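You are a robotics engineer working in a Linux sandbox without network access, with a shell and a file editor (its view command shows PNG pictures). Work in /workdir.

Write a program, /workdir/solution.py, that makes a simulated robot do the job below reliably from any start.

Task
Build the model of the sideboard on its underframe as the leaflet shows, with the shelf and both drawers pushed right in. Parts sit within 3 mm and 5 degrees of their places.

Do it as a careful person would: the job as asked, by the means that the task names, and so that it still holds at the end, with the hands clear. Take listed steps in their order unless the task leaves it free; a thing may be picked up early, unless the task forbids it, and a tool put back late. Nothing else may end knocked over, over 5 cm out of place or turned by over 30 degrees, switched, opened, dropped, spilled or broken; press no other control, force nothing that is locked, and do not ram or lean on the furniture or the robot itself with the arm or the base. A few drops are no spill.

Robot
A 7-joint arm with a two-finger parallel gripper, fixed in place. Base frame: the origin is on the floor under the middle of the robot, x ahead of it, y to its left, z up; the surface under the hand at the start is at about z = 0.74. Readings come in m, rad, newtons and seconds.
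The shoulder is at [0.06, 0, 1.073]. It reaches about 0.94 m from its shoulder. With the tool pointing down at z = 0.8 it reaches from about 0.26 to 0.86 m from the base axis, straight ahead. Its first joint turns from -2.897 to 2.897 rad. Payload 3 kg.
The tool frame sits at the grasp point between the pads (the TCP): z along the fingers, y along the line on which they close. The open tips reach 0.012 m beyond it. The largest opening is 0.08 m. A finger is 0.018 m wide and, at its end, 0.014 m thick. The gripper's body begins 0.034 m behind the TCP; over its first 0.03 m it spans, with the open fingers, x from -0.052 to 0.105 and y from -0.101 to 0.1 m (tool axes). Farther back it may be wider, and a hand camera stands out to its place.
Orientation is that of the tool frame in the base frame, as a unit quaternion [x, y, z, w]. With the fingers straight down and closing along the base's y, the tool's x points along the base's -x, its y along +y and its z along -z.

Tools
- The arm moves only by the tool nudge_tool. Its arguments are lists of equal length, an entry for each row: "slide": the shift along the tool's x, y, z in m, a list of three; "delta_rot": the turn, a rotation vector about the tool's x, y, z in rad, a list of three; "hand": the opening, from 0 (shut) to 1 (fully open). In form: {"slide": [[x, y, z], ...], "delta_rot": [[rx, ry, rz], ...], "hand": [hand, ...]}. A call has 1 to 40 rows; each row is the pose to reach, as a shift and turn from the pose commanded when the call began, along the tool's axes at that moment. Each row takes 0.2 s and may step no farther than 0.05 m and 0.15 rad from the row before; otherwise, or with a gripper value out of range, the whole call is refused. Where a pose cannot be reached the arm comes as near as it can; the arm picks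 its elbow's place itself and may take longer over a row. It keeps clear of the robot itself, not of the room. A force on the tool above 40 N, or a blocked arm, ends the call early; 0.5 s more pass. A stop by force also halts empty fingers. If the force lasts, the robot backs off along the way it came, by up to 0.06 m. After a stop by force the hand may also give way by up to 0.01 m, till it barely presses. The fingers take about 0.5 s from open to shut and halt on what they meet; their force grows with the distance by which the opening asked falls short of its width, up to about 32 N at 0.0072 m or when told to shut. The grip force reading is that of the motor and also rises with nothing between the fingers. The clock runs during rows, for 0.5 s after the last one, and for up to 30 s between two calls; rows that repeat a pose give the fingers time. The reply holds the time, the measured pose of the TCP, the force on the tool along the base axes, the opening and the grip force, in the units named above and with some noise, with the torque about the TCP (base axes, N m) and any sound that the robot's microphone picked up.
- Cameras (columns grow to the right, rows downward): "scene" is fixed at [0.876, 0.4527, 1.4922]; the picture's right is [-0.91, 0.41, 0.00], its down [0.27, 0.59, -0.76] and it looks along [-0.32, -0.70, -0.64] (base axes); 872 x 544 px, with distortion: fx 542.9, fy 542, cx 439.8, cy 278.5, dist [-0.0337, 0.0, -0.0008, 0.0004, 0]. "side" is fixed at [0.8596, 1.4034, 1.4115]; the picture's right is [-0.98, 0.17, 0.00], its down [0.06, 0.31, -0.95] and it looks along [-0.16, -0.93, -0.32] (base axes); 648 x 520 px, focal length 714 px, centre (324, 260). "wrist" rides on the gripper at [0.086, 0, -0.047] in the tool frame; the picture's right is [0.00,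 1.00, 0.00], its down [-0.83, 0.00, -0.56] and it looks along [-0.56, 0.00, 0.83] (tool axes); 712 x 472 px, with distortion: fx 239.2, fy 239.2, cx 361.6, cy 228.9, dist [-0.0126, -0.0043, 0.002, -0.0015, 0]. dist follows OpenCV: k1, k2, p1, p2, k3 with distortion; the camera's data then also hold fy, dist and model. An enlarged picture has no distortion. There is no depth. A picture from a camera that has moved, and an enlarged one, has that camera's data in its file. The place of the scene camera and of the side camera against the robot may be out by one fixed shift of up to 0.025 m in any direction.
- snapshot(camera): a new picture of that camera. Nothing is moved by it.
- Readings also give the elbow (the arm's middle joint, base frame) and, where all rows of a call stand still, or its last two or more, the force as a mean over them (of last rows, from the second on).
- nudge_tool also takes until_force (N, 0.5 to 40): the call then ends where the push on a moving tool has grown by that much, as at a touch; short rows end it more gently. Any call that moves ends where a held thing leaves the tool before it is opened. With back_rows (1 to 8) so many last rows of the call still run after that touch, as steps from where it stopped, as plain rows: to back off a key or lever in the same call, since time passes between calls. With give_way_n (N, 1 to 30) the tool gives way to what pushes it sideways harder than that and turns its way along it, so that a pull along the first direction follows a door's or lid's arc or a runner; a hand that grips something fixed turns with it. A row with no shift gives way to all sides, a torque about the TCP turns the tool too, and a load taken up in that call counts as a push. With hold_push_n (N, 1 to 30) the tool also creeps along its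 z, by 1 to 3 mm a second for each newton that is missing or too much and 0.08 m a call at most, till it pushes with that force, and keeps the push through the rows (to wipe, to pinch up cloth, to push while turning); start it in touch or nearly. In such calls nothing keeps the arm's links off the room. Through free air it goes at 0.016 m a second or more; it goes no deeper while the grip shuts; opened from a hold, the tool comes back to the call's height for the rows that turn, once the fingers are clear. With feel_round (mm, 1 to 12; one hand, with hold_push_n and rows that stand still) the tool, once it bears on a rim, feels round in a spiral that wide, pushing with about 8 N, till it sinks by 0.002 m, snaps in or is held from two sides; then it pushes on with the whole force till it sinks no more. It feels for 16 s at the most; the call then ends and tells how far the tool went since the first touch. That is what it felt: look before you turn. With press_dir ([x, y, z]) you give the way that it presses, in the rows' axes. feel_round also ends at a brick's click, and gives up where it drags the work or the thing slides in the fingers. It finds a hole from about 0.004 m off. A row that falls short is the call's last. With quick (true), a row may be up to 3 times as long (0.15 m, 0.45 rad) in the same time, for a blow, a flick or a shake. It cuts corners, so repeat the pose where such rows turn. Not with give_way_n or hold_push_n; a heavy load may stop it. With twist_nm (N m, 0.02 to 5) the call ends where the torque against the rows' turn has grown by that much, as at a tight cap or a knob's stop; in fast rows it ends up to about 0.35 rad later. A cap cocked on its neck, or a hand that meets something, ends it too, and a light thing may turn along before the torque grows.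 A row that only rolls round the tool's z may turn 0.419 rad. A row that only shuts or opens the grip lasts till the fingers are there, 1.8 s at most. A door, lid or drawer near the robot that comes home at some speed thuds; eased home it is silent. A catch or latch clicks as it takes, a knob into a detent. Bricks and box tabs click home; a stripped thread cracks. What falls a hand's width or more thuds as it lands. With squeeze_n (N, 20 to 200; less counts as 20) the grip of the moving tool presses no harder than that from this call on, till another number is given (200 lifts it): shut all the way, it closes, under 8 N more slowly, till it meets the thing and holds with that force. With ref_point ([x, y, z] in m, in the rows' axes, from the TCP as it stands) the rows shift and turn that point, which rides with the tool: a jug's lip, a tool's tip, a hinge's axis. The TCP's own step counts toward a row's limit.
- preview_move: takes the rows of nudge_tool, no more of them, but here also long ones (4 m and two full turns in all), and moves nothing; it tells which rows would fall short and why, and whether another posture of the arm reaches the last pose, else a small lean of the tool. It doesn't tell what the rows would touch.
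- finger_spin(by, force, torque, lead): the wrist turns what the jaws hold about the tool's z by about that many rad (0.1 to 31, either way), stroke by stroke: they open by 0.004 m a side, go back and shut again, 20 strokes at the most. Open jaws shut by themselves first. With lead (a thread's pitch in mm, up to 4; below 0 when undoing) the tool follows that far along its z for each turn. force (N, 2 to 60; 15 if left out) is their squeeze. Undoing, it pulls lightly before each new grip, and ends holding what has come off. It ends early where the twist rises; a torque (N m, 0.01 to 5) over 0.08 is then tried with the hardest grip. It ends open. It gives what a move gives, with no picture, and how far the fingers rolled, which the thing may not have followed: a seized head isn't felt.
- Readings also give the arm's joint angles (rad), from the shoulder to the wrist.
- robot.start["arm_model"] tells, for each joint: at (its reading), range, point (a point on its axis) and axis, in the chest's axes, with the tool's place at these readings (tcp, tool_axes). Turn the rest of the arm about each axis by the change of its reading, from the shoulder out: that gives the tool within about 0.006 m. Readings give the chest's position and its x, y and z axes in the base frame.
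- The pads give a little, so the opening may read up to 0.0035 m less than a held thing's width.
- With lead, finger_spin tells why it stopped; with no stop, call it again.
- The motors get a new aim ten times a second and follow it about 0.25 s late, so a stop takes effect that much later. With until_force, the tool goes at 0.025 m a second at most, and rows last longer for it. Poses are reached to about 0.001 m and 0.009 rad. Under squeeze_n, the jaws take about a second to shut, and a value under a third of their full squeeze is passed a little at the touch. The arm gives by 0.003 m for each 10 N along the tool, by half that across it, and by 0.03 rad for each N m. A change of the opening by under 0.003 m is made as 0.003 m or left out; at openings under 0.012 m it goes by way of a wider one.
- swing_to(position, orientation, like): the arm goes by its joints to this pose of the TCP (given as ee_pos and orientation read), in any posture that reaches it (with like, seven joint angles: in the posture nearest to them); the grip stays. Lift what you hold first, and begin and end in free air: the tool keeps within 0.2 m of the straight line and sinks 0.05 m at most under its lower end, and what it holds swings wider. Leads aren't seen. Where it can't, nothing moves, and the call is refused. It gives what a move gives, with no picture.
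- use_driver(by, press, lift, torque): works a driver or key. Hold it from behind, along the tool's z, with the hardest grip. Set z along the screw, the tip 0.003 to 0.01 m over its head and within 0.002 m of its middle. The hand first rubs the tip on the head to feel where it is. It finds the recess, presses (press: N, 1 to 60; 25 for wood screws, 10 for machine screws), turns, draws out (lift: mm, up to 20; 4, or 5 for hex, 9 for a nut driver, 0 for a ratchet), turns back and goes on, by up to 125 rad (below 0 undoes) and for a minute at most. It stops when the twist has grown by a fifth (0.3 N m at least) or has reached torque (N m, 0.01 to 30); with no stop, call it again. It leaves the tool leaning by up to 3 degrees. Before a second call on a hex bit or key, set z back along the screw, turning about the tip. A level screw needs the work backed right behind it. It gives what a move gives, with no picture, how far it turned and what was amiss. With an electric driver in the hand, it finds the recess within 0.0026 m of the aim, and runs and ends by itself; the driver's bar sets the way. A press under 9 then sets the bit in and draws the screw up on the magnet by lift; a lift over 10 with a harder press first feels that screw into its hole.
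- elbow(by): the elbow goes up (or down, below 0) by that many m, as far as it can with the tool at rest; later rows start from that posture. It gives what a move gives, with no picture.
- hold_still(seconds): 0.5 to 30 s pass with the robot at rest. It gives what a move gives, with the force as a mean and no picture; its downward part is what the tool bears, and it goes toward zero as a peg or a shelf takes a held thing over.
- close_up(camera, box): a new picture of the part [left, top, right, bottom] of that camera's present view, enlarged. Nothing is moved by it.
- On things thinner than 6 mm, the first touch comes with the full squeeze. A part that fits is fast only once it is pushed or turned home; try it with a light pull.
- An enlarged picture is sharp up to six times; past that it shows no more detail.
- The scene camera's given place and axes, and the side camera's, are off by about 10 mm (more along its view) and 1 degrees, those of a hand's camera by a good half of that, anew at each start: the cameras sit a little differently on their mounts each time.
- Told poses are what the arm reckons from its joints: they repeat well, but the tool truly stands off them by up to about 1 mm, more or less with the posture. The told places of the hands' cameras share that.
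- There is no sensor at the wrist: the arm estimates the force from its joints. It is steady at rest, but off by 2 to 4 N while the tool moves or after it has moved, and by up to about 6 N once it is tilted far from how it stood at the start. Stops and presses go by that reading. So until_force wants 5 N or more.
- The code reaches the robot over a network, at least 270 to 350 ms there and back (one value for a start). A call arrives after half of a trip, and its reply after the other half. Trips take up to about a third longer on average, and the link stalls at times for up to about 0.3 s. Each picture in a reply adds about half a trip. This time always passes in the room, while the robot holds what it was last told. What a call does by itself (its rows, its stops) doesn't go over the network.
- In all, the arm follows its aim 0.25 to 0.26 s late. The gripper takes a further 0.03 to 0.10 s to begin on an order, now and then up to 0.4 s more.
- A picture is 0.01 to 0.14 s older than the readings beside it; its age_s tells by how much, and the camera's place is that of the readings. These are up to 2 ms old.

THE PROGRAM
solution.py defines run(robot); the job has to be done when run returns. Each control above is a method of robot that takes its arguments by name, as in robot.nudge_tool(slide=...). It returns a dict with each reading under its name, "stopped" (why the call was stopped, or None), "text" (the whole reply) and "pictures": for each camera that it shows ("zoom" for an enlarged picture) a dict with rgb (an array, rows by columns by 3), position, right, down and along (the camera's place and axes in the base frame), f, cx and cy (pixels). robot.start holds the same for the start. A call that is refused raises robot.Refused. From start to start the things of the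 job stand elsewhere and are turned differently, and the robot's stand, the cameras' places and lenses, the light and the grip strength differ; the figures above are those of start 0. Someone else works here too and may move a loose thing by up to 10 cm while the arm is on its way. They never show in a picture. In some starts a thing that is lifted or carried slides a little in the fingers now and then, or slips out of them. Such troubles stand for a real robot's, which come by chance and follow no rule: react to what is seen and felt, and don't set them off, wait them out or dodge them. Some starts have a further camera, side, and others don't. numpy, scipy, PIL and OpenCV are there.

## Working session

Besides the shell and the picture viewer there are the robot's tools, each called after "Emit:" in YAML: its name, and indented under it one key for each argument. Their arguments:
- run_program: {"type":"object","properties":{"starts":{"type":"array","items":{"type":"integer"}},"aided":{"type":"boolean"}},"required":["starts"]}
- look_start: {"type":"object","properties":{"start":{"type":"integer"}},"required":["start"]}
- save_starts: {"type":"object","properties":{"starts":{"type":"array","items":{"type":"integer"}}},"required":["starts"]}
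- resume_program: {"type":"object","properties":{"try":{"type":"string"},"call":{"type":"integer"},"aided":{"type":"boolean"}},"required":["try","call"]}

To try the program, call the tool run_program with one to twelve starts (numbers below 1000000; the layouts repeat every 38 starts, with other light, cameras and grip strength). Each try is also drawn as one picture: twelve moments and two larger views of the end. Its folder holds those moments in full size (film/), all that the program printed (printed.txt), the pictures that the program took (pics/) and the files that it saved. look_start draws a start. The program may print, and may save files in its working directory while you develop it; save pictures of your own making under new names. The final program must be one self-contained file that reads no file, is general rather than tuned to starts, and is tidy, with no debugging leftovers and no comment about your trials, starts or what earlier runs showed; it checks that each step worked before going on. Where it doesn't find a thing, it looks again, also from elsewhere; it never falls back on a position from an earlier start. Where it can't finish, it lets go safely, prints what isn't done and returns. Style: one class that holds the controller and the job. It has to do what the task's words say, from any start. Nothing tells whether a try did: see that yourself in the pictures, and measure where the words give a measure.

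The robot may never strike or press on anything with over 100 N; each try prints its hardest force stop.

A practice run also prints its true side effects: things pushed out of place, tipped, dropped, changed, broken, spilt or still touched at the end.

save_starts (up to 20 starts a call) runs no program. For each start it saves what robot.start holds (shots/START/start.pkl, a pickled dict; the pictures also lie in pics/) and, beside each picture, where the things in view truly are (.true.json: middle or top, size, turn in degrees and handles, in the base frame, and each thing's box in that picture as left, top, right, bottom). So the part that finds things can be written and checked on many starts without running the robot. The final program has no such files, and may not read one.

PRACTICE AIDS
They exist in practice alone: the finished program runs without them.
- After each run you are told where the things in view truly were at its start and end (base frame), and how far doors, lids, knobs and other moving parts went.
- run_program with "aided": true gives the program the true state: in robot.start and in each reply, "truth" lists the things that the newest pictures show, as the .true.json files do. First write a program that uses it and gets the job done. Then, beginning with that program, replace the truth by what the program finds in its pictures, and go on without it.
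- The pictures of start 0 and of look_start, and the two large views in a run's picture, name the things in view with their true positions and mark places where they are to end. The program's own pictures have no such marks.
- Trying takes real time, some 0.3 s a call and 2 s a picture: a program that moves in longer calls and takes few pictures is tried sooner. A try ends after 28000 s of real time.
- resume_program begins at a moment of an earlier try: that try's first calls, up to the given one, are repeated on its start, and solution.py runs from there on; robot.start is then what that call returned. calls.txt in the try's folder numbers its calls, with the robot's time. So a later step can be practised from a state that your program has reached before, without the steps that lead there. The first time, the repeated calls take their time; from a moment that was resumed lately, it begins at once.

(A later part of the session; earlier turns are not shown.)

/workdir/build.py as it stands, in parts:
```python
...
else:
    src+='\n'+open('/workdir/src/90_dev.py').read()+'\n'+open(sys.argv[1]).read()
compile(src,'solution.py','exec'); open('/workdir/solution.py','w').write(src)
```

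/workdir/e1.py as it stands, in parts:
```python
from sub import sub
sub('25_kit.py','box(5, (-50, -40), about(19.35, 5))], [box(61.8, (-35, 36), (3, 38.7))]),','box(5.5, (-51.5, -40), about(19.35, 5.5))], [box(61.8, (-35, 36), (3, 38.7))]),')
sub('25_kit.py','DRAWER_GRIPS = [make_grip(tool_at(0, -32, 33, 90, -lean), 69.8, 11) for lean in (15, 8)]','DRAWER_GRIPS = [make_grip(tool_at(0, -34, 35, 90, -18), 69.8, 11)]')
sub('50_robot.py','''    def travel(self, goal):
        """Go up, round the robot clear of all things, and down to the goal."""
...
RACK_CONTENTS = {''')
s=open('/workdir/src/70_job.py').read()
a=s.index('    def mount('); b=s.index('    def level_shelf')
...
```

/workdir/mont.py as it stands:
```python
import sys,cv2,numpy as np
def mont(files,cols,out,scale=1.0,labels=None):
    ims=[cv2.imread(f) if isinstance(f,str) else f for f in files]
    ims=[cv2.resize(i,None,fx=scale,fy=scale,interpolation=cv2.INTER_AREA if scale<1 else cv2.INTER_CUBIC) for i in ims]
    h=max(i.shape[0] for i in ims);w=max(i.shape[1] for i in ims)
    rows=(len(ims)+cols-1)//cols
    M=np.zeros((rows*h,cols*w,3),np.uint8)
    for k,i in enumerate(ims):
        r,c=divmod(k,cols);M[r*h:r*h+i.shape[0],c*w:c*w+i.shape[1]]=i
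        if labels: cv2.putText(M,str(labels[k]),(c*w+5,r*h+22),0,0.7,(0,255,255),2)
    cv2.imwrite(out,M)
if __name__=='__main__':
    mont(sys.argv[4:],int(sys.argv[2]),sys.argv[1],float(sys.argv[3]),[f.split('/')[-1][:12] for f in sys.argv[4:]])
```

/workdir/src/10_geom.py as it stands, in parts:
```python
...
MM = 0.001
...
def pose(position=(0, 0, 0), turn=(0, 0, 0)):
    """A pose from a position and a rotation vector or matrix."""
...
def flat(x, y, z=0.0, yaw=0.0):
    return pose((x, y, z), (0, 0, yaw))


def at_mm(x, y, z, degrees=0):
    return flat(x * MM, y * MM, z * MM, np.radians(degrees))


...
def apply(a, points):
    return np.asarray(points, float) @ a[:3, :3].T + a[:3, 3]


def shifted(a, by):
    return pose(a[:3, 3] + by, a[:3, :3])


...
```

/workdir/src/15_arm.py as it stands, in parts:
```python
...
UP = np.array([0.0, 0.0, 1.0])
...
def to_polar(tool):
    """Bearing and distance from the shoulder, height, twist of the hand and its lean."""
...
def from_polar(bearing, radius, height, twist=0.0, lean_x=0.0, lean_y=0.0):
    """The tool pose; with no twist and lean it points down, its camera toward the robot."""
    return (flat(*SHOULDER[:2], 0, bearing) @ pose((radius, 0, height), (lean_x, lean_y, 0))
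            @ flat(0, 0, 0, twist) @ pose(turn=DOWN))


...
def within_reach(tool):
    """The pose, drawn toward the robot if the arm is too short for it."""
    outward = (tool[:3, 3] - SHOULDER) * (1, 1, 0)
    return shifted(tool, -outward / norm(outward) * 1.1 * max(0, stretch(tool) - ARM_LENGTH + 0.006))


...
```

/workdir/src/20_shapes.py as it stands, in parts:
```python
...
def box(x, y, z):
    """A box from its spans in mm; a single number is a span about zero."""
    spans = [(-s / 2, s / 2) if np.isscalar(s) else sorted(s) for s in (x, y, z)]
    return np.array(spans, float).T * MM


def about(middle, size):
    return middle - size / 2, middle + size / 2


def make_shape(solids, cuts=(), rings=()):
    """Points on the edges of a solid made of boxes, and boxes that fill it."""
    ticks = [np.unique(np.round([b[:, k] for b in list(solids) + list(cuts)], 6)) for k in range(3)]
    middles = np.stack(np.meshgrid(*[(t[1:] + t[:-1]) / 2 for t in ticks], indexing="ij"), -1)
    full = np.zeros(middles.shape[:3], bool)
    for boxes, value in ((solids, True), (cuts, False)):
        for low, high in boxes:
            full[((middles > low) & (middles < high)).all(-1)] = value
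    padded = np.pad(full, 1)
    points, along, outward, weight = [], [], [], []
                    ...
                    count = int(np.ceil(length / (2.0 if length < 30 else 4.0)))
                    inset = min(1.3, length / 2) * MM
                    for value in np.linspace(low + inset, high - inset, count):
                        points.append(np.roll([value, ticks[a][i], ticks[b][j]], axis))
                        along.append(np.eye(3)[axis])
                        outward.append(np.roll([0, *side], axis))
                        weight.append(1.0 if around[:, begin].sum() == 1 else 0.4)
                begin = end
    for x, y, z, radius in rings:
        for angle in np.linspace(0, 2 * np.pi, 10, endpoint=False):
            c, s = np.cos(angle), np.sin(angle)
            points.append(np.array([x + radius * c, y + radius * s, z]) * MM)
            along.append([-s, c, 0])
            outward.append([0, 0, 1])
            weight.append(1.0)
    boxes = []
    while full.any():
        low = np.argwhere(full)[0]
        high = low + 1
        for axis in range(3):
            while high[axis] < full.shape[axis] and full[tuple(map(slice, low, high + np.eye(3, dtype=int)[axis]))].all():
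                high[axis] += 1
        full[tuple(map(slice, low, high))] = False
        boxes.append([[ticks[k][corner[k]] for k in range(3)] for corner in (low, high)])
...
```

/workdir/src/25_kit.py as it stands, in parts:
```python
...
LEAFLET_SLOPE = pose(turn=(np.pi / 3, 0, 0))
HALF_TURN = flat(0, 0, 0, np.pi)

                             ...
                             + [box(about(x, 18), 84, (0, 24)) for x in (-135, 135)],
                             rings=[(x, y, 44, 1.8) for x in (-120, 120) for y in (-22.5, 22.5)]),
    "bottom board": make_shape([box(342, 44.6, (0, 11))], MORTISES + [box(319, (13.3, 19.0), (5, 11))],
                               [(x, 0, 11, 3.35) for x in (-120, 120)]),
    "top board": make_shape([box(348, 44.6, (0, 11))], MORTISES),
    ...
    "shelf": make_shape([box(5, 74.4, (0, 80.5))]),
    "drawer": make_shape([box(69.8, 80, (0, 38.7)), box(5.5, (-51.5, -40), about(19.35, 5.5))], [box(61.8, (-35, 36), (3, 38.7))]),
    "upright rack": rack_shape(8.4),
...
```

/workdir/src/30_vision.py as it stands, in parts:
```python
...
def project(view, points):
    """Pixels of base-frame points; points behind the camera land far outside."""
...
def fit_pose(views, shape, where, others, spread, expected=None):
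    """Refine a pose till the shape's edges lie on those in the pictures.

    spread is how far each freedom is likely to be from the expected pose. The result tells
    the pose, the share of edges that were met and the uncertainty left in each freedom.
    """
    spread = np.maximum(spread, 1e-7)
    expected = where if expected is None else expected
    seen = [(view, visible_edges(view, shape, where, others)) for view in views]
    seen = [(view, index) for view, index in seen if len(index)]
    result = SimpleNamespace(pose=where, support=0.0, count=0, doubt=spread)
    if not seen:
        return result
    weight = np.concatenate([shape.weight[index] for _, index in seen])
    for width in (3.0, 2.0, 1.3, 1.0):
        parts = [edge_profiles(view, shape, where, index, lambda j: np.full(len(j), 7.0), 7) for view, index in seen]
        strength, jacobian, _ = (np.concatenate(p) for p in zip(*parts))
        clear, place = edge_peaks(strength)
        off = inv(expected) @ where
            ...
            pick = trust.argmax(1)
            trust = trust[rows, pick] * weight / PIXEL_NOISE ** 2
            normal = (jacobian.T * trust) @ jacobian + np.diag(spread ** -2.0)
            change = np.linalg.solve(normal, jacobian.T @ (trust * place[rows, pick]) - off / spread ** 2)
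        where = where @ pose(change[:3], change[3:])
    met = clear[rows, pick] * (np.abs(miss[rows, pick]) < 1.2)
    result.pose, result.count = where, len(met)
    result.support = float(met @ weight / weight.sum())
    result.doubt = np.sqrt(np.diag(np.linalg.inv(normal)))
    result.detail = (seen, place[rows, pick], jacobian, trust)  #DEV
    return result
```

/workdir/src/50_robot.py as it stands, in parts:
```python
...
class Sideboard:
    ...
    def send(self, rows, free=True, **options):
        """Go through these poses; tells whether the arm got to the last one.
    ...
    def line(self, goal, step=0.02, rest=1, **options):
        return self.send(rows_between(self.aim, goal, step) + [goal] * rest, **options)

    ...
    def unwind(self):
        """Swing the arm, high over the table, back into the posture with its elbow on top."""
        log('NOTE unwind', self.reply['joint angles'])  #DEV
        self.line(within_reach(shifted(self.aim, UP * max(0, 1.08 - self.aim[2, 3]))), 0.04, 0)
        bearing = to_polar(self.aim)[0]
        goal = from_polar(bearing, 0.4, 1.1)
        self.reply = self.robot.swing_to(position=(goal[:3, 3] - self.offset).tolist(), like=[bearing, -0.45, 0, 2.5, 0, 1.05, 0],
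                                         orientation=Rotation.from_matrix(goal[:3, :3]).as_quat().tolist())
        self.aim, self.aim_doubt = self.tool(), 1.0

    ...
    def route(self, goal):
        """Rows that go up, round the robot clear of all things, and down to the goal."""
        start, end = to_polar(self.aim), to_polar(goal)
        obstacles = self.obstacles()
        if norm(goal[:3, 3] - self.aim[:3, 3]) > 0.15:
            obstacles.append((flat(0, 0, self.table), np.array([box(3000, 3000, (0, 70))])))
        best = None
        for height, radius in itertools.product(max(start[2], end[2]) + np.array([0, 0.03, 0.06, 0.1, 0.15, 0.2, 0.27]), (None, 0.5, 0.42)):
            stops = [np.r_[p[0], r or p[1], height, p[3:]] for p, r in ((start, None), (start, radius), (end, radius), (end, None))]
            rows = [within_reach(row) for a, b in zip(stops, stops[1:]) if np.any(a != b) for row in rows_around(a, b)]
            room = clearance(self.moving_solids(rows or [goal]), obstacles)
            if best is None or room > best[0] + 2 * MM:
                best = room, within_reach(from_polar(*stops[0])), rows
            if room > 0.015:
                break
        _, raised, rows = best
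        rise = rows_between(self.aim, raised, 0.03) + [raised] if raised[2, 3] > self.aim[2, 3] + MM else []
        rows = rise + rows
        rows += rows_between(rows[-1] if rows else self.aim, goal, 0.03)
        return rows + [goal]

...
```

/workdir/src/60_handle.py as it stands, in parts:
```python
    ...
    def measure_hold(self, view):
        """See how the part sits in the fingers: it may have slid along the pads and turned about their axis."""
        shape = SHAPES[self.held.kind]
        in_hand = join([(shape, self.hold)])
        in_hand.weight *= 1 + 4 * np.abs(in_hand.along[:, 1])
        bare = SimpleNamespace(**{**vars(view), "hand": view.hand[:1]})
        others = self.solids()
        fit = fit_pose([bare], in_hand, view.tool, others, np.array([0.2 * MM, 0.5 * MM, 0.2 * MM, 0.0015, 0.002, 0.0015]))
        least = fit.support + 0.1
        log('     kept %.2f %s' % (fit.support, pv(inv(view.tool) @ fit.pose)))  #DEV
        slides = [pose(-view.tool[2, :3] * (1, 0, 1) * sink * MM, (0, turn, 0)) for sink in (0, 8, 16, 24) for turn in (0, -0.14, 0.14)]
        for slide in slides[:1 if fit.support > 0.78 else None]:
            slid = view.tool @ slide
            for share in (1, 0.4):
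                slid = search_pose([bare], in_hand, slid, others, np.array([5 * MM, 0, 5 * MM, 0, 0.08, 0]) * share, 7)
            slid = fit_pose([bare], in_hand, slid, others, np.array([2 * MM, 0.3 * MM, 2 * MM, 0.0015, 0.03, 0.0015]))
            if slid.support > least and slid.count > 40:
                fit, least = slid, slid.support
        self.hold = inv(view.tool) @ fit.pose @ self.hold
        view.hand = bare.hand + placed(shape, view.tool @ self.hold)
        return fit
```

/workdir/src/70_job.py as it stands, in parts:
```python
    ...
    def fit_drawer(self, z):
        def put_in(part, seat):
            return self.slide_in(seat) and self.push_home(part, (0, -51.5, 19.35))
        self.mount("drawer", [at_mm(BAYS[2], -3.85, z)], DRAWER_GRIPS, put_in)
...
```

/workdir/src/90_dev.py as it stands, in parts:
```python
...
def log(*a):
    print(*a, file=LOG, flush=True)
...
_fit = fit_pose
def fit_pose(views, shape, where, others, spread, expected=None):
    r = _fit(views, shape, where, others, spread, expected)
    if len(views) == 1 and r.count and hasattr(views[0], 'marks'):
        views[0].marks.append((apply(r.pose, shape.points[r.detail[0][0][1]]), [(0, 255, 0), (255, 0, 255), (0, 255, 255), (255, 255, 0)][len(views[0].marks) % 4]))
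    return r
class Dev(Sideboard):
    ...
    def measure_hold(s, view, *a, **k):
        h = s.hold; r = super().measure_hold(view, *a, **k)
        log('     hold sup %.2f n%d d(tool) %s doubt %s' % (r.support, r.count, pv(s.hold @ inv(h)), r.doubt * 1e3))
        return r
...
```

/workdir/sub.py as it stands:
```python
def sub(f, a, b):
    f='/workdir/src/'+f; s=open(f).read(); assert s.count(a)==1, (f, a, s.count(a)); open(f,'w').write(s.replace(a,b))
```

View /workdir/runs/021_start0/film.png

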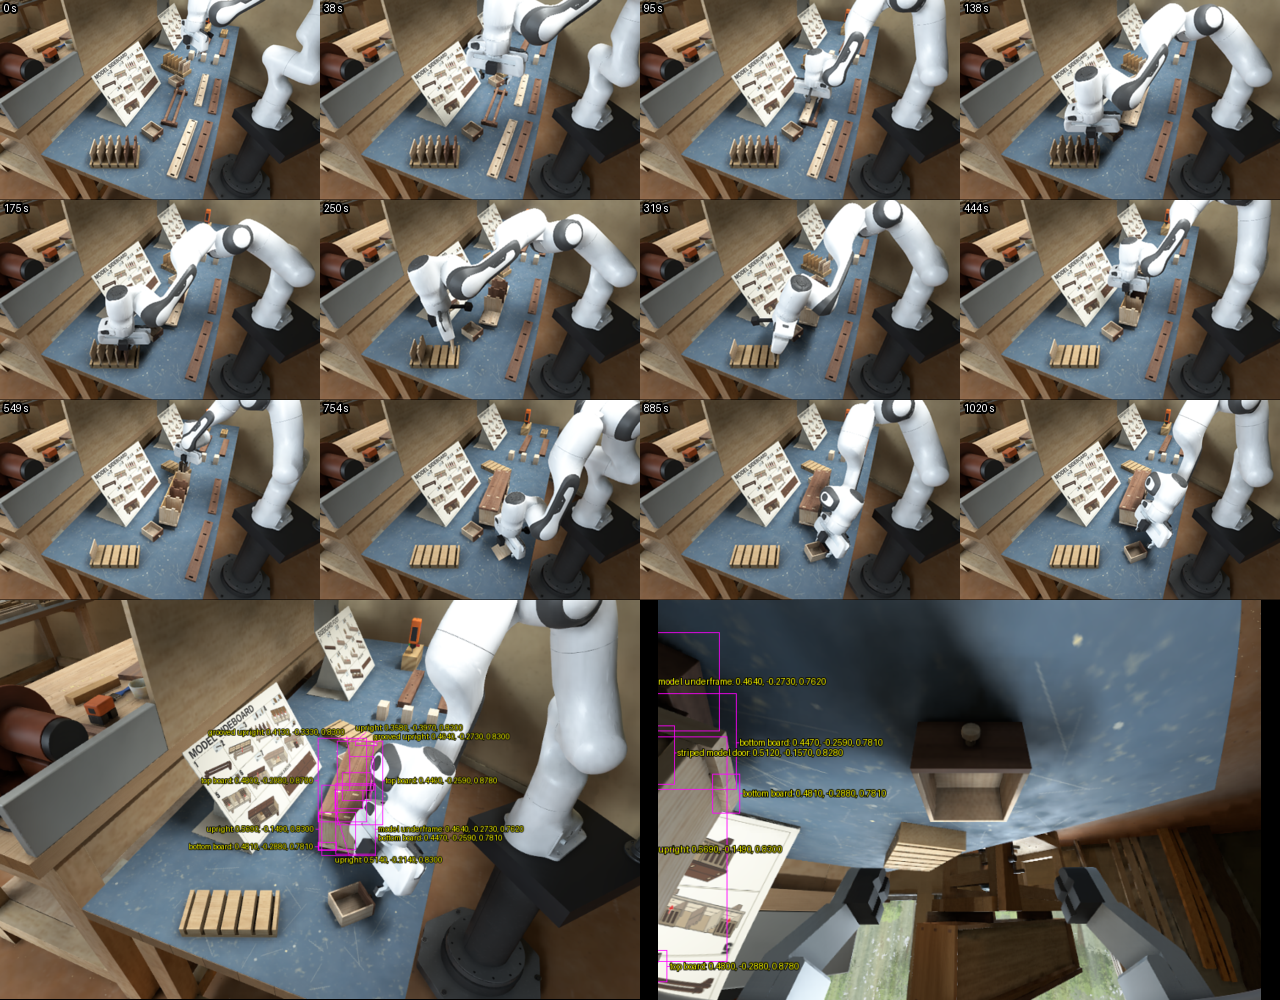

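```bash
cd /workdir && python3 -c "
import cv2,numpy as np
from mont import mont
o=[]
for f in ('021_start0/fit0425.jpg','021_start0/fit0427.jpg','019_start0/fit0423.jpg'):
    im=cv2.imread('runs/'+f)[220:472,210:510].astype(float)
    o.append(cv2.resize((255*(im/255)**0.7).astype(np.uint8),None,fx=1.7,fy=1.7,interpolation=cv2.INTER_CUBIC))
mont(o,3,'v/a.png')"
```

```text
(no output)
```

View /workdir/v/a.png

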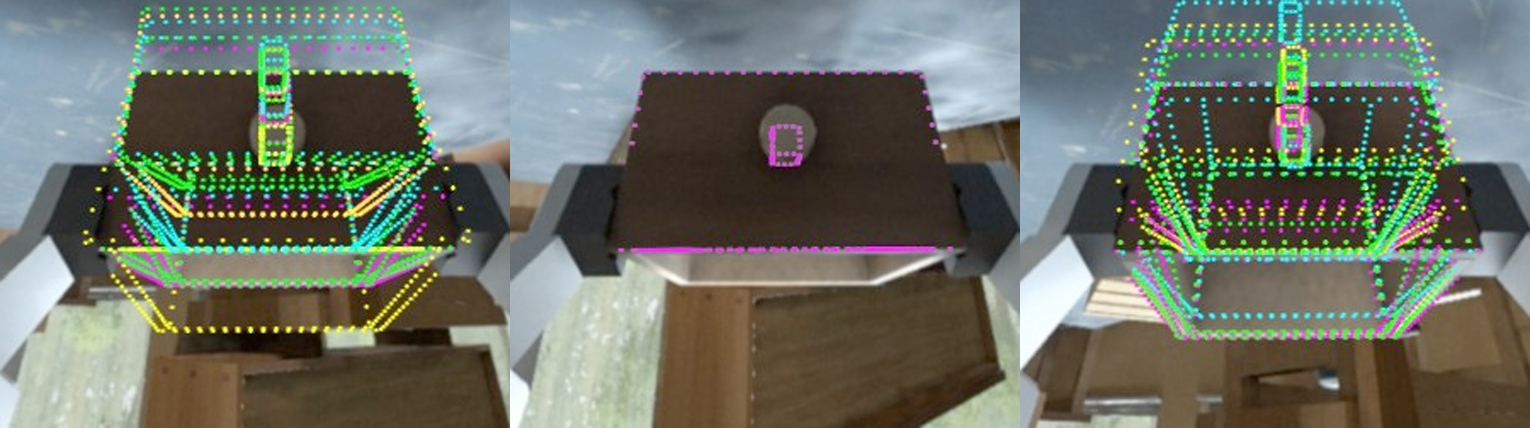

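```bash
cd /workdir && cat > e2.py <<'E'
from sub import sub
sub('20_shapes.py','''    for x, y, z, radius in rings:
        for angle in np.linspace(0, 2 * np.pi, 10, endpoint=False):
            c, s = np.cos(angle), np.sin(angle)
            points.append(np.array([x + radius * c, y + radius * s, z]) * MM)
            along.append([-s, c, 0])
            outward.append([0, 0, 1])
            weight.append(1.0)
''','''    for ring, radius in rings:
        for angle in np.linspace(0, 2 * np.pi, 10, endpoint=False):
            spoke = ring @ flat(0, 0, 0, angle)
            points.append(apply(spoke, (radius * MM, 0, 0)))
            along.append(spoke[:3, 1])
            outward.append(spoke[:3, 2])
            weight.append(1.0)
''')
sub('20_shapes.py','"""Points on the edges of a solid made of boxes, and boxes that fill it."""','"""Points on the edges of a solid made of boxes and on rings (pose, radius in mm), and boxes that fill it."""')
sub('25_kit.py','rings=[(x, y, 44, 1.8) for','rings=[(at_mm(x, y, 44), 1.8) for')
sub('25_kit.py','[(x, 0, 11, 3.35) for','[(at_mm(x, 0, 11), 3.35) for')
sub('25_kit.py',', box(5.5, (-51.5, -40), about(19.35, 5.5))], [box(61.8, (-35, 36), (3, 38.7))]),','], [box(61.8, (-35, 36), (3, 38.7))], [(KNOB, 5.3)]),')
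sub('25_kit.py','HALF_TURN =','KNOB = at_mm(0, -51.3, 19.35) @ pose(turn=(np.pi / 2, 0, 0))\nHALF_TURN =')
sub('70_job.py','(0, -51.5, 19.35)','KNOB[:3, 3] / MM')
sub('30_vision.py','''    result.doubt = np.sqrt''','''    result.worth = sum(edge_length(view, shape, where, index[part > 0.5]) - 0.5 * edge_length(view, shape, where, index[part <= 0.5])
                       for (view, index), part in zip(seen, np.split(met, np.cumsum([len(index) for _, index in seen]))))
    result.doubt = np.sqrt''')
sub('30_vision.py','support=0.0, count=0, doubt=spread)','support=0.0, worth=0.0, count=0, doubt=spread)')
sub('30_vision.py','''    spread is how far each freedom is likely to be from the expected pose. The result tells
    the pose, the share of edges that were met and the uncertainty left in each freedom.
''','''    spread is how far each freedom is likely to be from the expected pose. The result tells the pose,
    the share of edges that were met (support) and their length less half of the rest's (worth).
''')
sub('30_vision.py','''def fit_pose(''','''def edge_length(view, shape, where, index):
    """How many pixels these edge points cover; edges that fall together count once."""
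    ends = shape.points[index, None] + 2 * MM * np.array([[-1], [1]]) * shape.along[index, None]
    canvas = np.zeros(view.image.shape[:2], np.uint8)
    cv2.polylines(canvas, list(np.rint(project(view, apply(where, ends))).astype(np.int32)), False, 1, 2)
    return canvas.sum() / 3


def fit_pose(''')
sub('60_handle.py','''        least = fit.support + 0.1
''','''        least = fit.support + 0.1
''')
sub('60_handle.py','''            if slid.support > least and slid.count > 40:
                fit, least = slid, slid.support
''','''            if slid.support > least and slid.worth > fit.worth:
                fit = slid
''')
sub('60_handle.py',"log('     kept %.2f %s' % (fit.support, pv","log('     kept %.2f w%.0f %s' % (fit.support, fit.worth, pv")
sub('90_dev.py',"log('     hold sup %.2f n%d d(tool) %s doubt %s' % (r.support, r.count,","log('     hold sup %.2f w%d d(tool) %s doubt %s' % (r.support, r.worth,")
sub('50_robot.py','''        self.line(within_reach(shifted(self.aim, UP * max(0, 1.08 - self.aim[2, 3]))), 0.04, 0)
        bearing = to_polar(self.aim)[0]
        goal = from_polar(bearing, 0.4, 1.1)
''','''        bearing, _, _, twist = to_polar(self.aim)[:4]
        self.send(self.route(from_polar(bearing, 0.48, 1.08, twist)))
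        goal = from_polar(bearing, 0.4, 1.1)
''')
sub('50_robot.py','itertools.product(max(start[2], end[2]) + np.array([0, 0.03, 0.06, 0.1, 0.15, 0.2, 0.27]), (None, 0.5, 0.42))','itertools.product(start[2] + np.array([0, 0.02, 0.04, 0.07, 0.1, 0.13, 0.16, 0.2, 0.25, 0.32]), (None, 0.5, 0.42))')
E
python3 e2.py && python3 build.py x/full.py
```

```text
(no output)
```

Emit:
resume_program:
  try: "019_start0"
  call: 404

```text
start 0: the program ran to its end; ended at 1004 s after 119 calls; force stops 0; side effects: none; picture: runs/022_start0/film.png
truly, at the start (base frame, m): model underframe middle [0.464, -0.271, 0.762], turned 49.0 degrees; bottom board middle [0.548, -0.023, 0.746], turned -136.0 degrees; top board middle [0.483, 0.018, 0.746], turned -137.0 degrees; bottom board middle [0.23, -0.359, 0.746], turned 48.0 degrees; top board middle [0.189, -0.275, 0.746], turned -132.0 degrees; upright middle [0.835, -0.076, 0.801], turned 156.0 degrees; upright middle [0.867, -0.09, 0.801], turned 156.0 degrees; grooved upright middle [0.771, -0.048, 0.801], turned 156.0 degrees; grooved upright middle [0.803, -0.062, 0.801], turned 156.0 degrees; upright middle [0.899, -0.105, 0.801], turned 156.0 degrees; wide back panel middle [0.269, -0.612, 0.795], turned -157.0 degrees; narrow back panel middle [0.282, -0.644, 0.795], turned -157.0 degrees; narrow back panel middle [0.296, -0.676, 0.795], turned -157.0 degrees; wide back panel middle [0.31, -0.708, 0.795], turned -157.0 degrees; striped model door middle [0.241, -0.547, 0.795], turned -157.0 degrees; striped model door middle [0.255, -0.58, 0.795], turned -157.0 degrees
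truly, at the end (base frame, m): model underframe middle [0.471, -0.294, 0.762], turned 58.0 degrees; bottom board middle [0.452, -0.283, 0.781], turned -122.0 degrees; top board middle [0.453, -0.283, 0.88], turned -121.0 degrees; bottom board middle [0.491, -0.306, 0.781], turned 59.0 degrees; top board middle [0.491, -0.306, 0.878], turned 59.0 degrees; upright middle [0.512, -0.228, 0.83], turned 59.0 degrees; upright middle [0.557, -0.155, 0.83], turned -122.0 degrees; grooved upright middle [0.472, -0.294, 0.83], turned -121.0 degrees; grooved upright middle [0.431, -0.361, 0.83], turned 59.0 degrees; upright middle [0.386, -0.434, 0.83], turned 59.0 degrees; narrow back panel middle [0.525, -0.281, 0.828], turned 58.0 degrees; wide back panel middle [0.442, -0.418, 0.828], turned -121.0 degrees; striped model door middle [0.504, -0.173, 0.828], turned -122.0 degrees; striped model door middle [0.371, -0.374, 0.828], turned -122.0 degrees; model shelf middle [0.448, -0.326, 0.829], turned 59.0 degrees; model drawer middle [0.443, -0.323, 0.806], turned -121.0 degrees
The sideboard is built.
```

```bash
cd /workdir && grep -nE "STEP|NOTE|WAY| way|SLIDE|MISS|measure underframe" runs/022_start0/log.txt | cut -c1-120 | sed -E 's/doubt.*//; s/ +/ /g'
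```

```text
2:STEP 16 lower drawer
4:NOTE unwind [-2.398, 0.578, 1.408, 2.761, -2.178, 0.426, 1.677]
5: 405 t791 send n15 err [-73.44 57.03 -161.48 | -340.1 -398.2 5.1] F[1.2, -0.9, 1.9] q-2.9,0.5,1.9,2.8,-1.8,0.3,1.4 w8
39: measure underframe+ sup 0.37 n634 d [-0.74 -3.52 -0.61 | -1.2 1.6 -1.9] 
48: measure underframe+ sup 0.76 n641 d [-0.50 0.23 0.99 | 1.1 0.5 -2.3] 
53: measure underframe+ sup 0.78 n676 d [0.04 0.08 0.14 | 1.1 0.4 0.4] 
59: measure underframe+ sup 0.75 n689 d [-0.06 0.37 -0.02 | 4.0 -0.5 0.9] 
60: SLIDE at 0.0 0.0 shove 0.2 held 0.1
61: way 29.0
67: measure underframe+ sup 0.69 n1195 d [0.08 3.71 -0.09 | -0.9 -1.7 21.4] 
69: WAY [-0.40 -34.85 0.22 | -9.8 1.5 -12.4]
73: measure underframe+ sup 0.84 n792 d [0.29 -0.29 -0.29 | -5.0 0.9 -1.5] 
76: measure underframe+ sup 0.83 n776 d [0.27 0.07 -0.14 | -2.9 0.8 -1.4] 
79: measure underframe+ sup 0.83 n761 d [0.11 -0.08 -0.15 | -0.1 1.3 0.6] 
82: measure underframe+ sup 0.83 n757 d [0.34 0.04 -0.30 | 0.6 1.3 0.7] 
87: measure underframe+ sup 0.73 n1183 d [0.37 0.03 -0.09 | -1.2 0.4 0.0] 
89: WAY [-0.32 0.73 0.32 | -3.0 3.7 1.5]
91:STEP 17 upper drawer
93:NOTE unwind [0.75, 0.504, -1.255, 2.644, 2.128, 0.435, -1.841]
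127: measure underframe+ sup 0.70 n731 d [0.05 -0.79 0.31 | -1.4 -3.9 -1.9] 
132: measure underframe+ sup 0.71 n793 d [0.05 0.32 -0.43 | 2.3 2.1 3.2] 
138: measure underframe+ sup 0.74 n858 d [-0.08 0.45 -0.06 | 4.0 3.0 2.7] 
139: SLIDE at 0.0 0.0 shove 0.2 held 1.8
140: way 23.0
146: measure underframe+ sup 0.67 n1669 d [-0.73 -0.42 1.60 | -6.6 6.8 1.2] 
148: WAY [0.01 -26.59 -0.16 | 7.6 -0.4 -3.0]
152: measure underframe+ sup 0.76 n1102 d [0.50 1.30 -1.29 | 6.8 -4.7 -1.1] 
155: measure underframe+ sup 0.73 n1092 d [0.55 1.04 -1.36 | 4.7 -5.3 -2.1] 
158: measure underframe+ sup 0.73 n1100 d [0.50 1.47 -1.17 | 7.9 -4.6 -1.3] 
163: measure underframe+ sup 0.61 n1617 d [-0.71 -1.86 -0.50 | -10.3 -0.5 9.7] 
165: WAY [1.04 -2.46 -0.65 | 7.3 -7.5 5.6]
171: measure underframe+ sup 0.61 n1617 d [-0.13 0.36 0.12 | 6.9 2.4 1.0] 
173: WAY [0.41 -1.74 -0.15 | 5.3 -1.9 -1.5]
179: measure underframe+ sup 0.69 n1618 d [-0.31 -0.49 0.19 | -2.2 0.3 1.4] 
181: WAY [0.03 -1.06 -0.18 | 8.2 2.8 -2.0]
187: measure underframe+ sup 0.68 n1619 d [-0.05 0.22 0.15 | 0.6 1.0 -1.1] 
189: WAY [-0.34 1.88 -0.80 | 11.1 -0.8 0.9]
```

View /workdir/runs/022_start0/film.png

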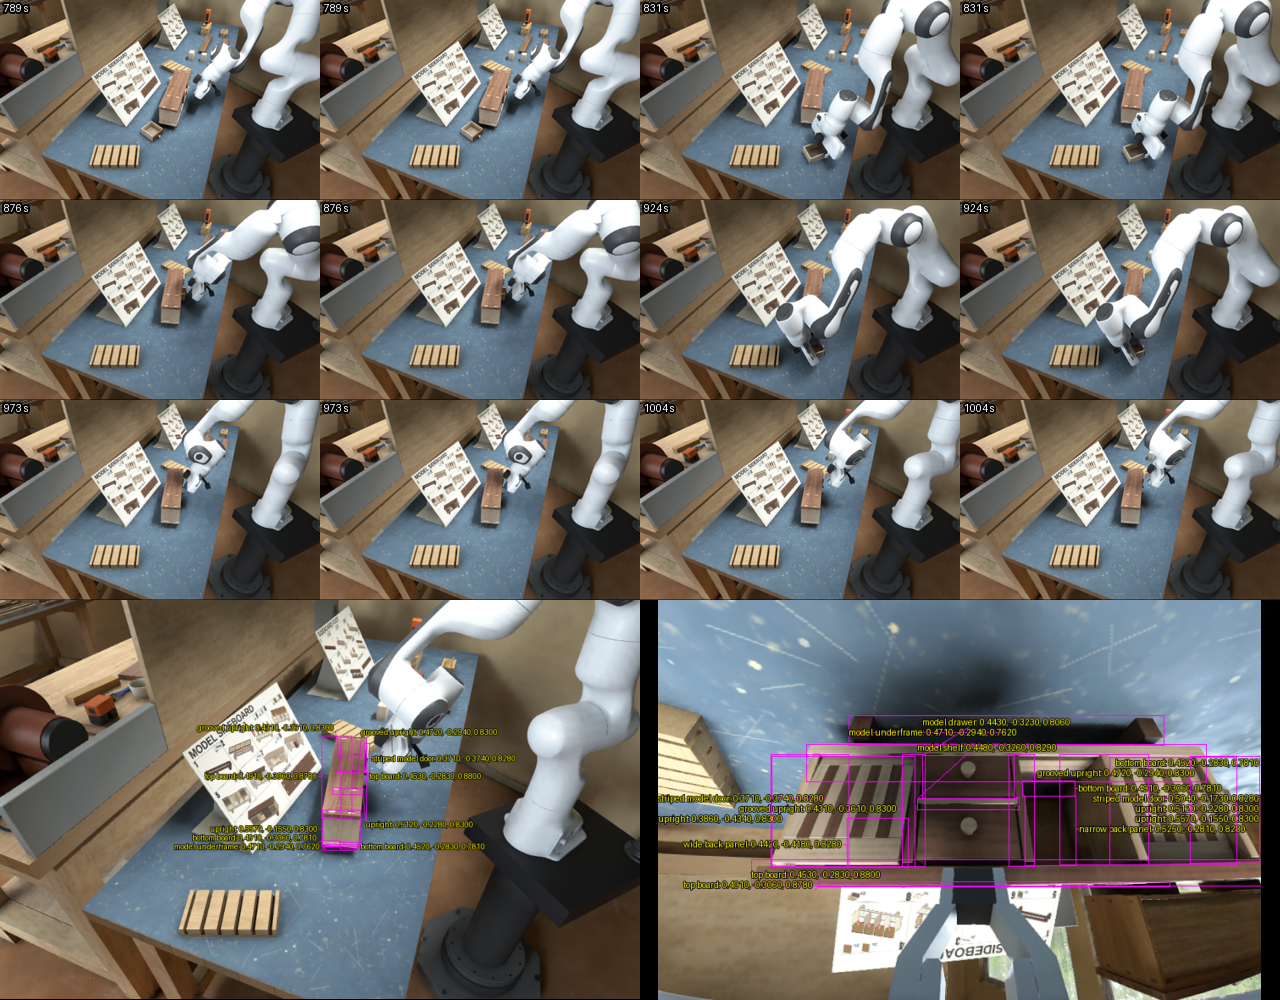

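```bash
cd /workdir && sed -n '28,70p;126,150p' runs/022_start0/log.txt | grep -v "kept\|look f" | sed -E 's/doubt.*//; s/ +/ /g' | cut -c1-190; ls runs/022_start0/pics | grep png | paste -sd' '
```

```text
 421 t827 send n4 err [-0.04 0.09 -0.46 | 0.0 -4.2 -0.2] F[3.3, 0.3, 2.1] q-0.0,0.4,-0.0,2.5,-0.4,-0.1,0.3 w80.1 
 422 t829 send n7 {'until_force': 9} err [0.26 -0.11 -0.26 | 0.0 -4.2 -0.2] F[2.2, -0.5, 1.2] q0.0,0.5,-0.1,2.5,-0.4,-0.2,0.3 w80.1 
 423 t831 send n1 err [0.13 -0.10 -0.33 | 0.0 -3.7 -0.2] F[2.32, -0.56, 1.61] q0.0,0.5,-0.1,2.5,-0.4,-0.2,0.3 w69.4 
 424 t833 send n6 err [-0.37 0.60 -0.43 | 0.0 -1.8 -0.2] F[1.5, -0.9, -0.6] q-0.1,0.4,0.0,2.5,-0.4,-0.0,0.3 w69.4 
 hold sup 0.71 w586 d(tool) [-0.72 0.32 0.04 | -0.5 8.7 1.0] 
 426 t840 send n21 err [-0.25 0.02 -0.07 | 1.2 0.9 2.2] F[1.6, -1.5, 1.4] q-0.1,0.2,-0.3,2.6,2.6,-0.0,-2.3 w69.4 [39.07 -105.01 46.88 | -1.5 0.3 2.2] 
 hold sup 0.72 w593 d(tool) [0.18 0.03 -0.28 | -0.9 3.7 0.4] 
 measure underframe+ sup 0.37 n634 d [-0.74 -3.52 -0.61 | -1.2 1.6 -1.9] 
 428 t847 send n14 err [-0.04 0.46 -0.15 | 0.0 0.0 -3.0] F[0.4, 0.3, 1.2] q1.2,0.6,-2.1,2.5,0.6,1.1,-1.0 w69.2 [118.58 -42.11 246.30 | -330.0 -54.9 330.3] 
 430 t850 send n8 err [0.32 -0.12 -0.28 | 3.7 -1.6 1.3] F[1.7, -0.2, 0.9] q1.5,0.9,-2.0,2.4,0.9,1.3,-0.2 w69.2 [-107.49 -68.12 245.85 | -333.6 20.4 -100.7] 
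 432 t856 send n13 err [0.35 -0.29 -0.38 | -4.1 -4.6 0.6] F[0.9, -1.4, 1.0] q0.8,0.5,-1.2,2.7,1.9,0.4,-1.6 w69.2 [39.07 -104.09 46.83 | 6.1 -0.9 0.6] 
 hold sup 0.78 w709 d(tool) [0.04 -0.02 -0.16 | -0.5 2.8 0.3] 
 measure underframe+ sup 0.76 n641 d [-0.50 0.23 0.99 | 1.1 0.5 -2.3] 
 434 t859 send n4 err [0.19 -0.03 -0.46 | -1.9 -1.4 2.8] F[1.7, -1.9, 1.4] q0.7,0.5,-1.2,2.7,1.9,0.4,-1.6 w69.2 [38.86 -91.50 46.91 | 2.2 -0.8 2.8] 
 hold sup 0.80 w684 d(tool) [0.18 -0.06 -0.17 | 0.5 1.4 -0.1] 
 measure underframe+ sup 0.78 n676 d [0.04 0.08 0.14 | 1.1 0.4 0.4] 
 436 t861 send n2 err [0.12 -0.43 0.15 | -1.0 3.5 4.7] F[1.0, 1.0, 1.6] q0.7,0.5,-1.2,2.7,1.9,0.4,-1.6 w69.2 [39.23 -87.50 47.37 | -2.3 -2.7 4.7] 
 437 t862 send n5 err [-0.16 -0.33 -0.15 | -3.3 1.7 2.0] F[0.7, -0.1, -0.5] q0.7,0.5,-1.2,2.7,1.9,0.4,-1.6 w69.2 [39.42 -80.69 47.16 | 0.3 -3.7 2.0] 
 hold sup 0.78 w615 d(tool) [0.04 0.10 -0.05 | 0.3 1.0 -0.0] 
 measure underframe+ sup 0.75 n689 d [-0.06 0.37 -0.02 | 4.0 -0.5 0.9] 
 SLIDE at 0.0 0.0 shove 0.2 held 0.1
 way 29.0
 440 t868 send n13 {'until_force': 10} err [-0.28 -0.06 1.00 | -3.6 -7.7 0.2] F[-1.2, 0.0, 1.3] q0.6,0.6,-1.1,2.6,1.8,0.4,-1.5 w69.2 [39.15 -32.77 48.59 | 8.5 1.2 0.3] 
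 441 t869 send n1 err [-0.68 -0.06 1.10 | -1.2 -6.4 0.5] F[-1.53, 0.96, 2.48] q0.6,0.6,-1.1,2.6,1.8,0.4,-1.5 w80.1 
 442 t870 send n4 err [-0.22 0.12 0.32 | -0.3 -2.2 2.7] F[2.4, 0.2, 0.8] q0.8,0.4,-1.3,2.7,1.6,0.3,-1.3 w80.1 
 443 t872 send n3 err [0.22 -0.08 0.07 | -2.8 -3.0 4.9] F[0.6, -1.5, 2.1] q0.9,0.4,-1.4,2.7,2.2,0.4,-1.9 w0.0 
 measure underframe+ sup 0.69 n1195 d [0.08 3.71 -0.09 | -0.9 -1.7 21.4] 
 measure drawer sup 0.60 n126 d [-0.38 -5.95 0.20 | -9.8 1.5 -12.4] 
 WAY [-0.40 -34.85 0.22 | -9.8 1.5 -12.4]
 445 t874 send n3 err [-0.04 -0.09 0.69 | -1.4 -6.2 -3.7] F[0.3, -2.6, 1.4] q0.7,0.6,-1.2,2.7,2.3,0.5,-1.9 w0.0 
 hold sup 0.61 w564 d(tool) [0.18 0.10 -0.23 | -0.5 4.0 0.4] 
 measure underframe+ sup 0.70 n731 d [0.05 -0.79 0.31 | -1.4 -3.9 -1.9] 
 482 t947 send n4 err [0.24 -0.29 0.31 | -3.8 -4.7 3.6] F[2.0, 1.4, 1.5] q0.5,-0.1,-1.1,2.9,0.6,-0.1,-0.7 w69.2 [39.02 -91.19 92.52 | 6.0 -0.8 3.6] 
 hold sup 0.60 w608 d(tool) [-0.16 -0.03 0.02 | -0.6 3.5 0.2] 
 measure underframe+ sup 0.71 n793 d [0.05 0.32 -0.43 | 2.3 2.1 3.2] 
 484 t949 send n2 err [0.38 -0.11 0.47 | -2.0 1.1 0.3] F[1.2, 0.0, 2.2] q0.6,-0.1,-1.3,2.9,0.6,-0.1,-0.7 w69.2 [38.96 -87.37 92.47 | 0.1 -2.2 0.3] 
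 485 t951 send n5 err [0.41 -0.25 -0.03 | -2.0 1.1 0.3] F[2.3, -0.1, 1.6] q0.8,-0.1,-1.4,2.9,0.5,-0.1,-0.6 w69.2 [39.06 -80.27 91.97 | 0.1 -2.2 0.3] 
 hold sup 0.72 w636 d(tool) [0.62 0.05 -0.51 | 2.3 -17.0 -1.2] 
 measure underframe+ sup 0.74 n858 d [-0.08 0.45 -0.06 | 4.0 3.0 2.7] 
 SLIDE at 0.0 0.0 shove 0.2 held 1.8
 way 23.0
 488 t957 send n15 {'until_force': 10} err [0.00 0.37 0.37 | 1.5 -5.6 0.8] F[0.6, 0.4, 0.3] q1.8,-0.1,-2.6,2.8,0.1,-0.0,-0.3 w69.2 [38.52 -26.91 92.51 | 4.0 4.2 0.8] 
 489 t958 send n1 err [0.00 0.37 0.47 | 1.5 -5.6 0.8] F[0.59, 0.34, 0.65] q1.8,-0.1,-2.6,2.8,0.1,-0.0,-0.3 w80.1 
 490 t960 send n4 err [0.71 0.15 0.37 | 1.7 -6.0 -1.6] F[3.4, -1.1, 1.7] q1.6,0.1,-2.2,2.8,0.7,0.2,-0.7 w80.1 
 491 t961 send n3 err [0.14 0.69 0.17 | -4.3 -1.5 -0.3] F[0.9, -0.8, 1.9] q1.8,0.0,-2.3,2.6,2.2,0.0,-2.2 w0.0 
 measure underframe+ sup 0.67 n1669 d [-0.73 -0.42 1.60 | -6.6 6.8 1.2] 
 measure drawer sup 0.51 n134 d [-0.03 -4.35 -0.18 | 7.6 -0.4 -3.0] 
 WAY [0.01 -26.59 -0.16 | 7.6 -0.4 -3.0]
 493 t964 send n3 err [0.60 -0.45 0.43 | -1.1 1.4 -2.7] F[1.1, -1.6, 1.6] q1.9,-0.1,-2.6,2.5,2.7,0.0,-2.8 w0.0 
 494 t966 send n8 {'until_force': 12} err [0.38 0.25 0.35 | -1.6 -0.5 -2.6] F[0.6, -1.0, 2.2] q2.0,-0.2,-2.6,2.5,2.7,-0.0,-2.9 w0.0 
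452_wrist.png 456_wrist.png 461_wrist.png 463_wrist.png 468_wrist.png 474_wrist.png 476_wrist.png 478_wrist.png 480_wrist.png 482_wrist.png 484_wrist.png 487_wrist.png 488_zoom.png 493_wrist.png 497_wrist.png 499_wrist.png 501_wrist.png 503_wrist.png 505_zoom.png 508_wrist.png 512_wrist.png 517_wrist.png 519_wrist.png 525_wrist.png 530_wrist.png 532_wrist.png 534_wrist.png 537_wrist.png 538_zoom.png 543_wrist.png 546_wrist.png 548_wrist.png 550_wrist.png 553_zoom.png 556_wrist.png 559_zoom.png 562_wrist.png 565_zoom.png 568_wrist.png 571_zoom.png 574_wrist.png 575_zoom.png
```

```bash
cd /workdir && ls runs/022_start0/film | paste -sd' '; python3 -c "
import cv2,glob
from mont import mont
fs=sorted(glob.glob('runs/022_start0/film/*.png'))
o=[cv2.resize(cv2.imread(f)[120:400,400:680],None,fx=1.5,fy=1.5) for f in fs[:6:2]]
o+=[cv2.resize(cv2.imread('runs/022_start0/pics/%d_wrist.png'%n),None,fx=.59,fy=.59) for n in (474,487,493)]
mont(o,3,'v/a.png')"; sed -n 2,12p runs/022_start0/log.txt | cut -c1-200; sed -n 405,408p runs/022_start0/calls.txt | cut -c1-200
```

```text
00_789s.png 01_789s.png 02_831s.png 03_831s.png 04_876s.png 05_876s.png 06_924s.png 07_924s.png 08_973s.png 09_973s.png 10_1004s.png 11_1004s.png
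STEP 16 lower drawer
MOUNT drawer effort 9.97 polar [-0.2   0.59  0.77 -0.95 -0.25 -0.18]
NOTE unwind [-2.398, 0.578, 1.408, 2.761, -2.178, 0.426, 1.677]
 405 t791 send n15  err [-73.44 57.03 -161.48 | -340.1 -398.2 5.1] F[1.2, -0.9, 1.9] q-2.9,0.5,1.9,2.8,-1.8,0.3,1.4 w80.1  MISS
       {'out of reach, approached as far as the arm can': "row 3 (row 3: the arm would meet the robot's body; short by 0.006 m and 0.0 rad)"}
 407 t800 send n18  err [-0.42 0.06 -0.26 | -0.8 3.0 1.5] F[1.2, 0.9, 2.9] q-0.5,0.7,0.1,1.7,0.2,1.0,0.7 w80.1  
 408 look f239 off [0.37 -0.16 0.12 | -0.2 -2.1 -0.7]
     measure drawer+ sup 0.85 n262 d [-0.60 0.10 -0.29 | 1.2 -0.8 0.1] doubt [0.08 0.09 0.16 1.79 1.9  2.2 ]
 409 t802 send n4  err [-0.01 -0.21 -0.73 | 0.6 2.8 1.4] F[2.6, 1.3, 1.9] q-0.4,0.8,0.1,1.7,0.2,1.0,0.7 w80.1  
 410 t805 send n8 {'until_force': 9} err [-0.31 -0.01 0.11 | 0.6 2.8 1.4] F[2.9, 0.6, 2.5] q-0.4,0.8,0.1,1.7,0.2,0.9,0.7 w80.1  
 411 t807 send n1  err [-0.23 -0.11 0.08 | 0.4 2.1 1.1] F[2.86, 0.62, 2.33] q-0.4,0.8,0.1,1.7,0.2,0.9,0.7 w69.0  
405 790.9 s nudge_tool
406 795.5 s swing_to
407 800.0 s nudge_tool
408 800.4 s snapshot
```

View /workdir/v/a.png

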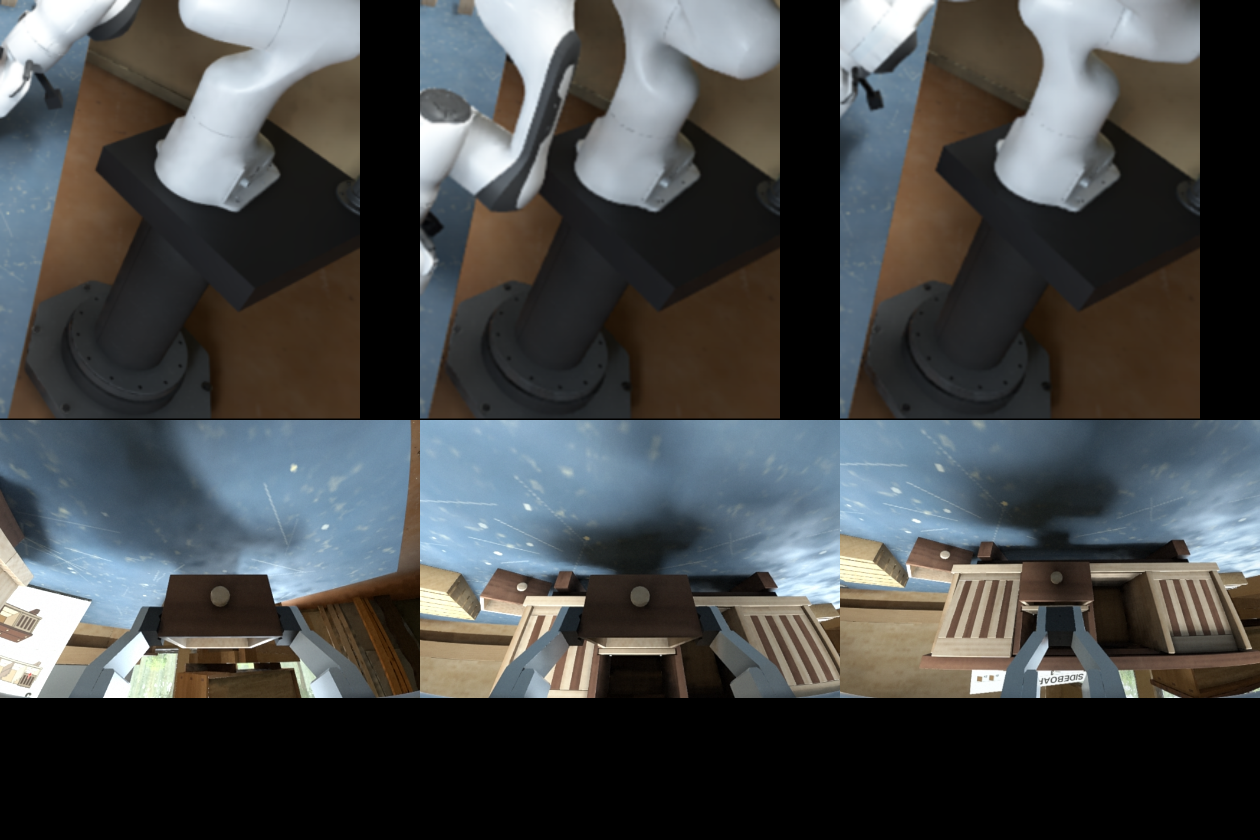

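```bash
cd /workdir && python3 -c "
import cv2,glob
from mont import mont
fs=sorted(glob.glob('runs/022_start0/film/*.png')); print(cv2.imread(fs[0]).shape)
o=[cv2.resize(cv2.imread(f)[110:300,290:460],None,fx=2.4,fy=2.4,interpolation=cv2.INTER_CUBIC) for f in fs[:6:2]]
mont(o,3,'v/a.png')
mont(['runs/022_start0/pics/%d_wrist.png'%n for n in (452,476)],2,'v/b.png',0.8)"
```

```text
(400, 640, 3)
```

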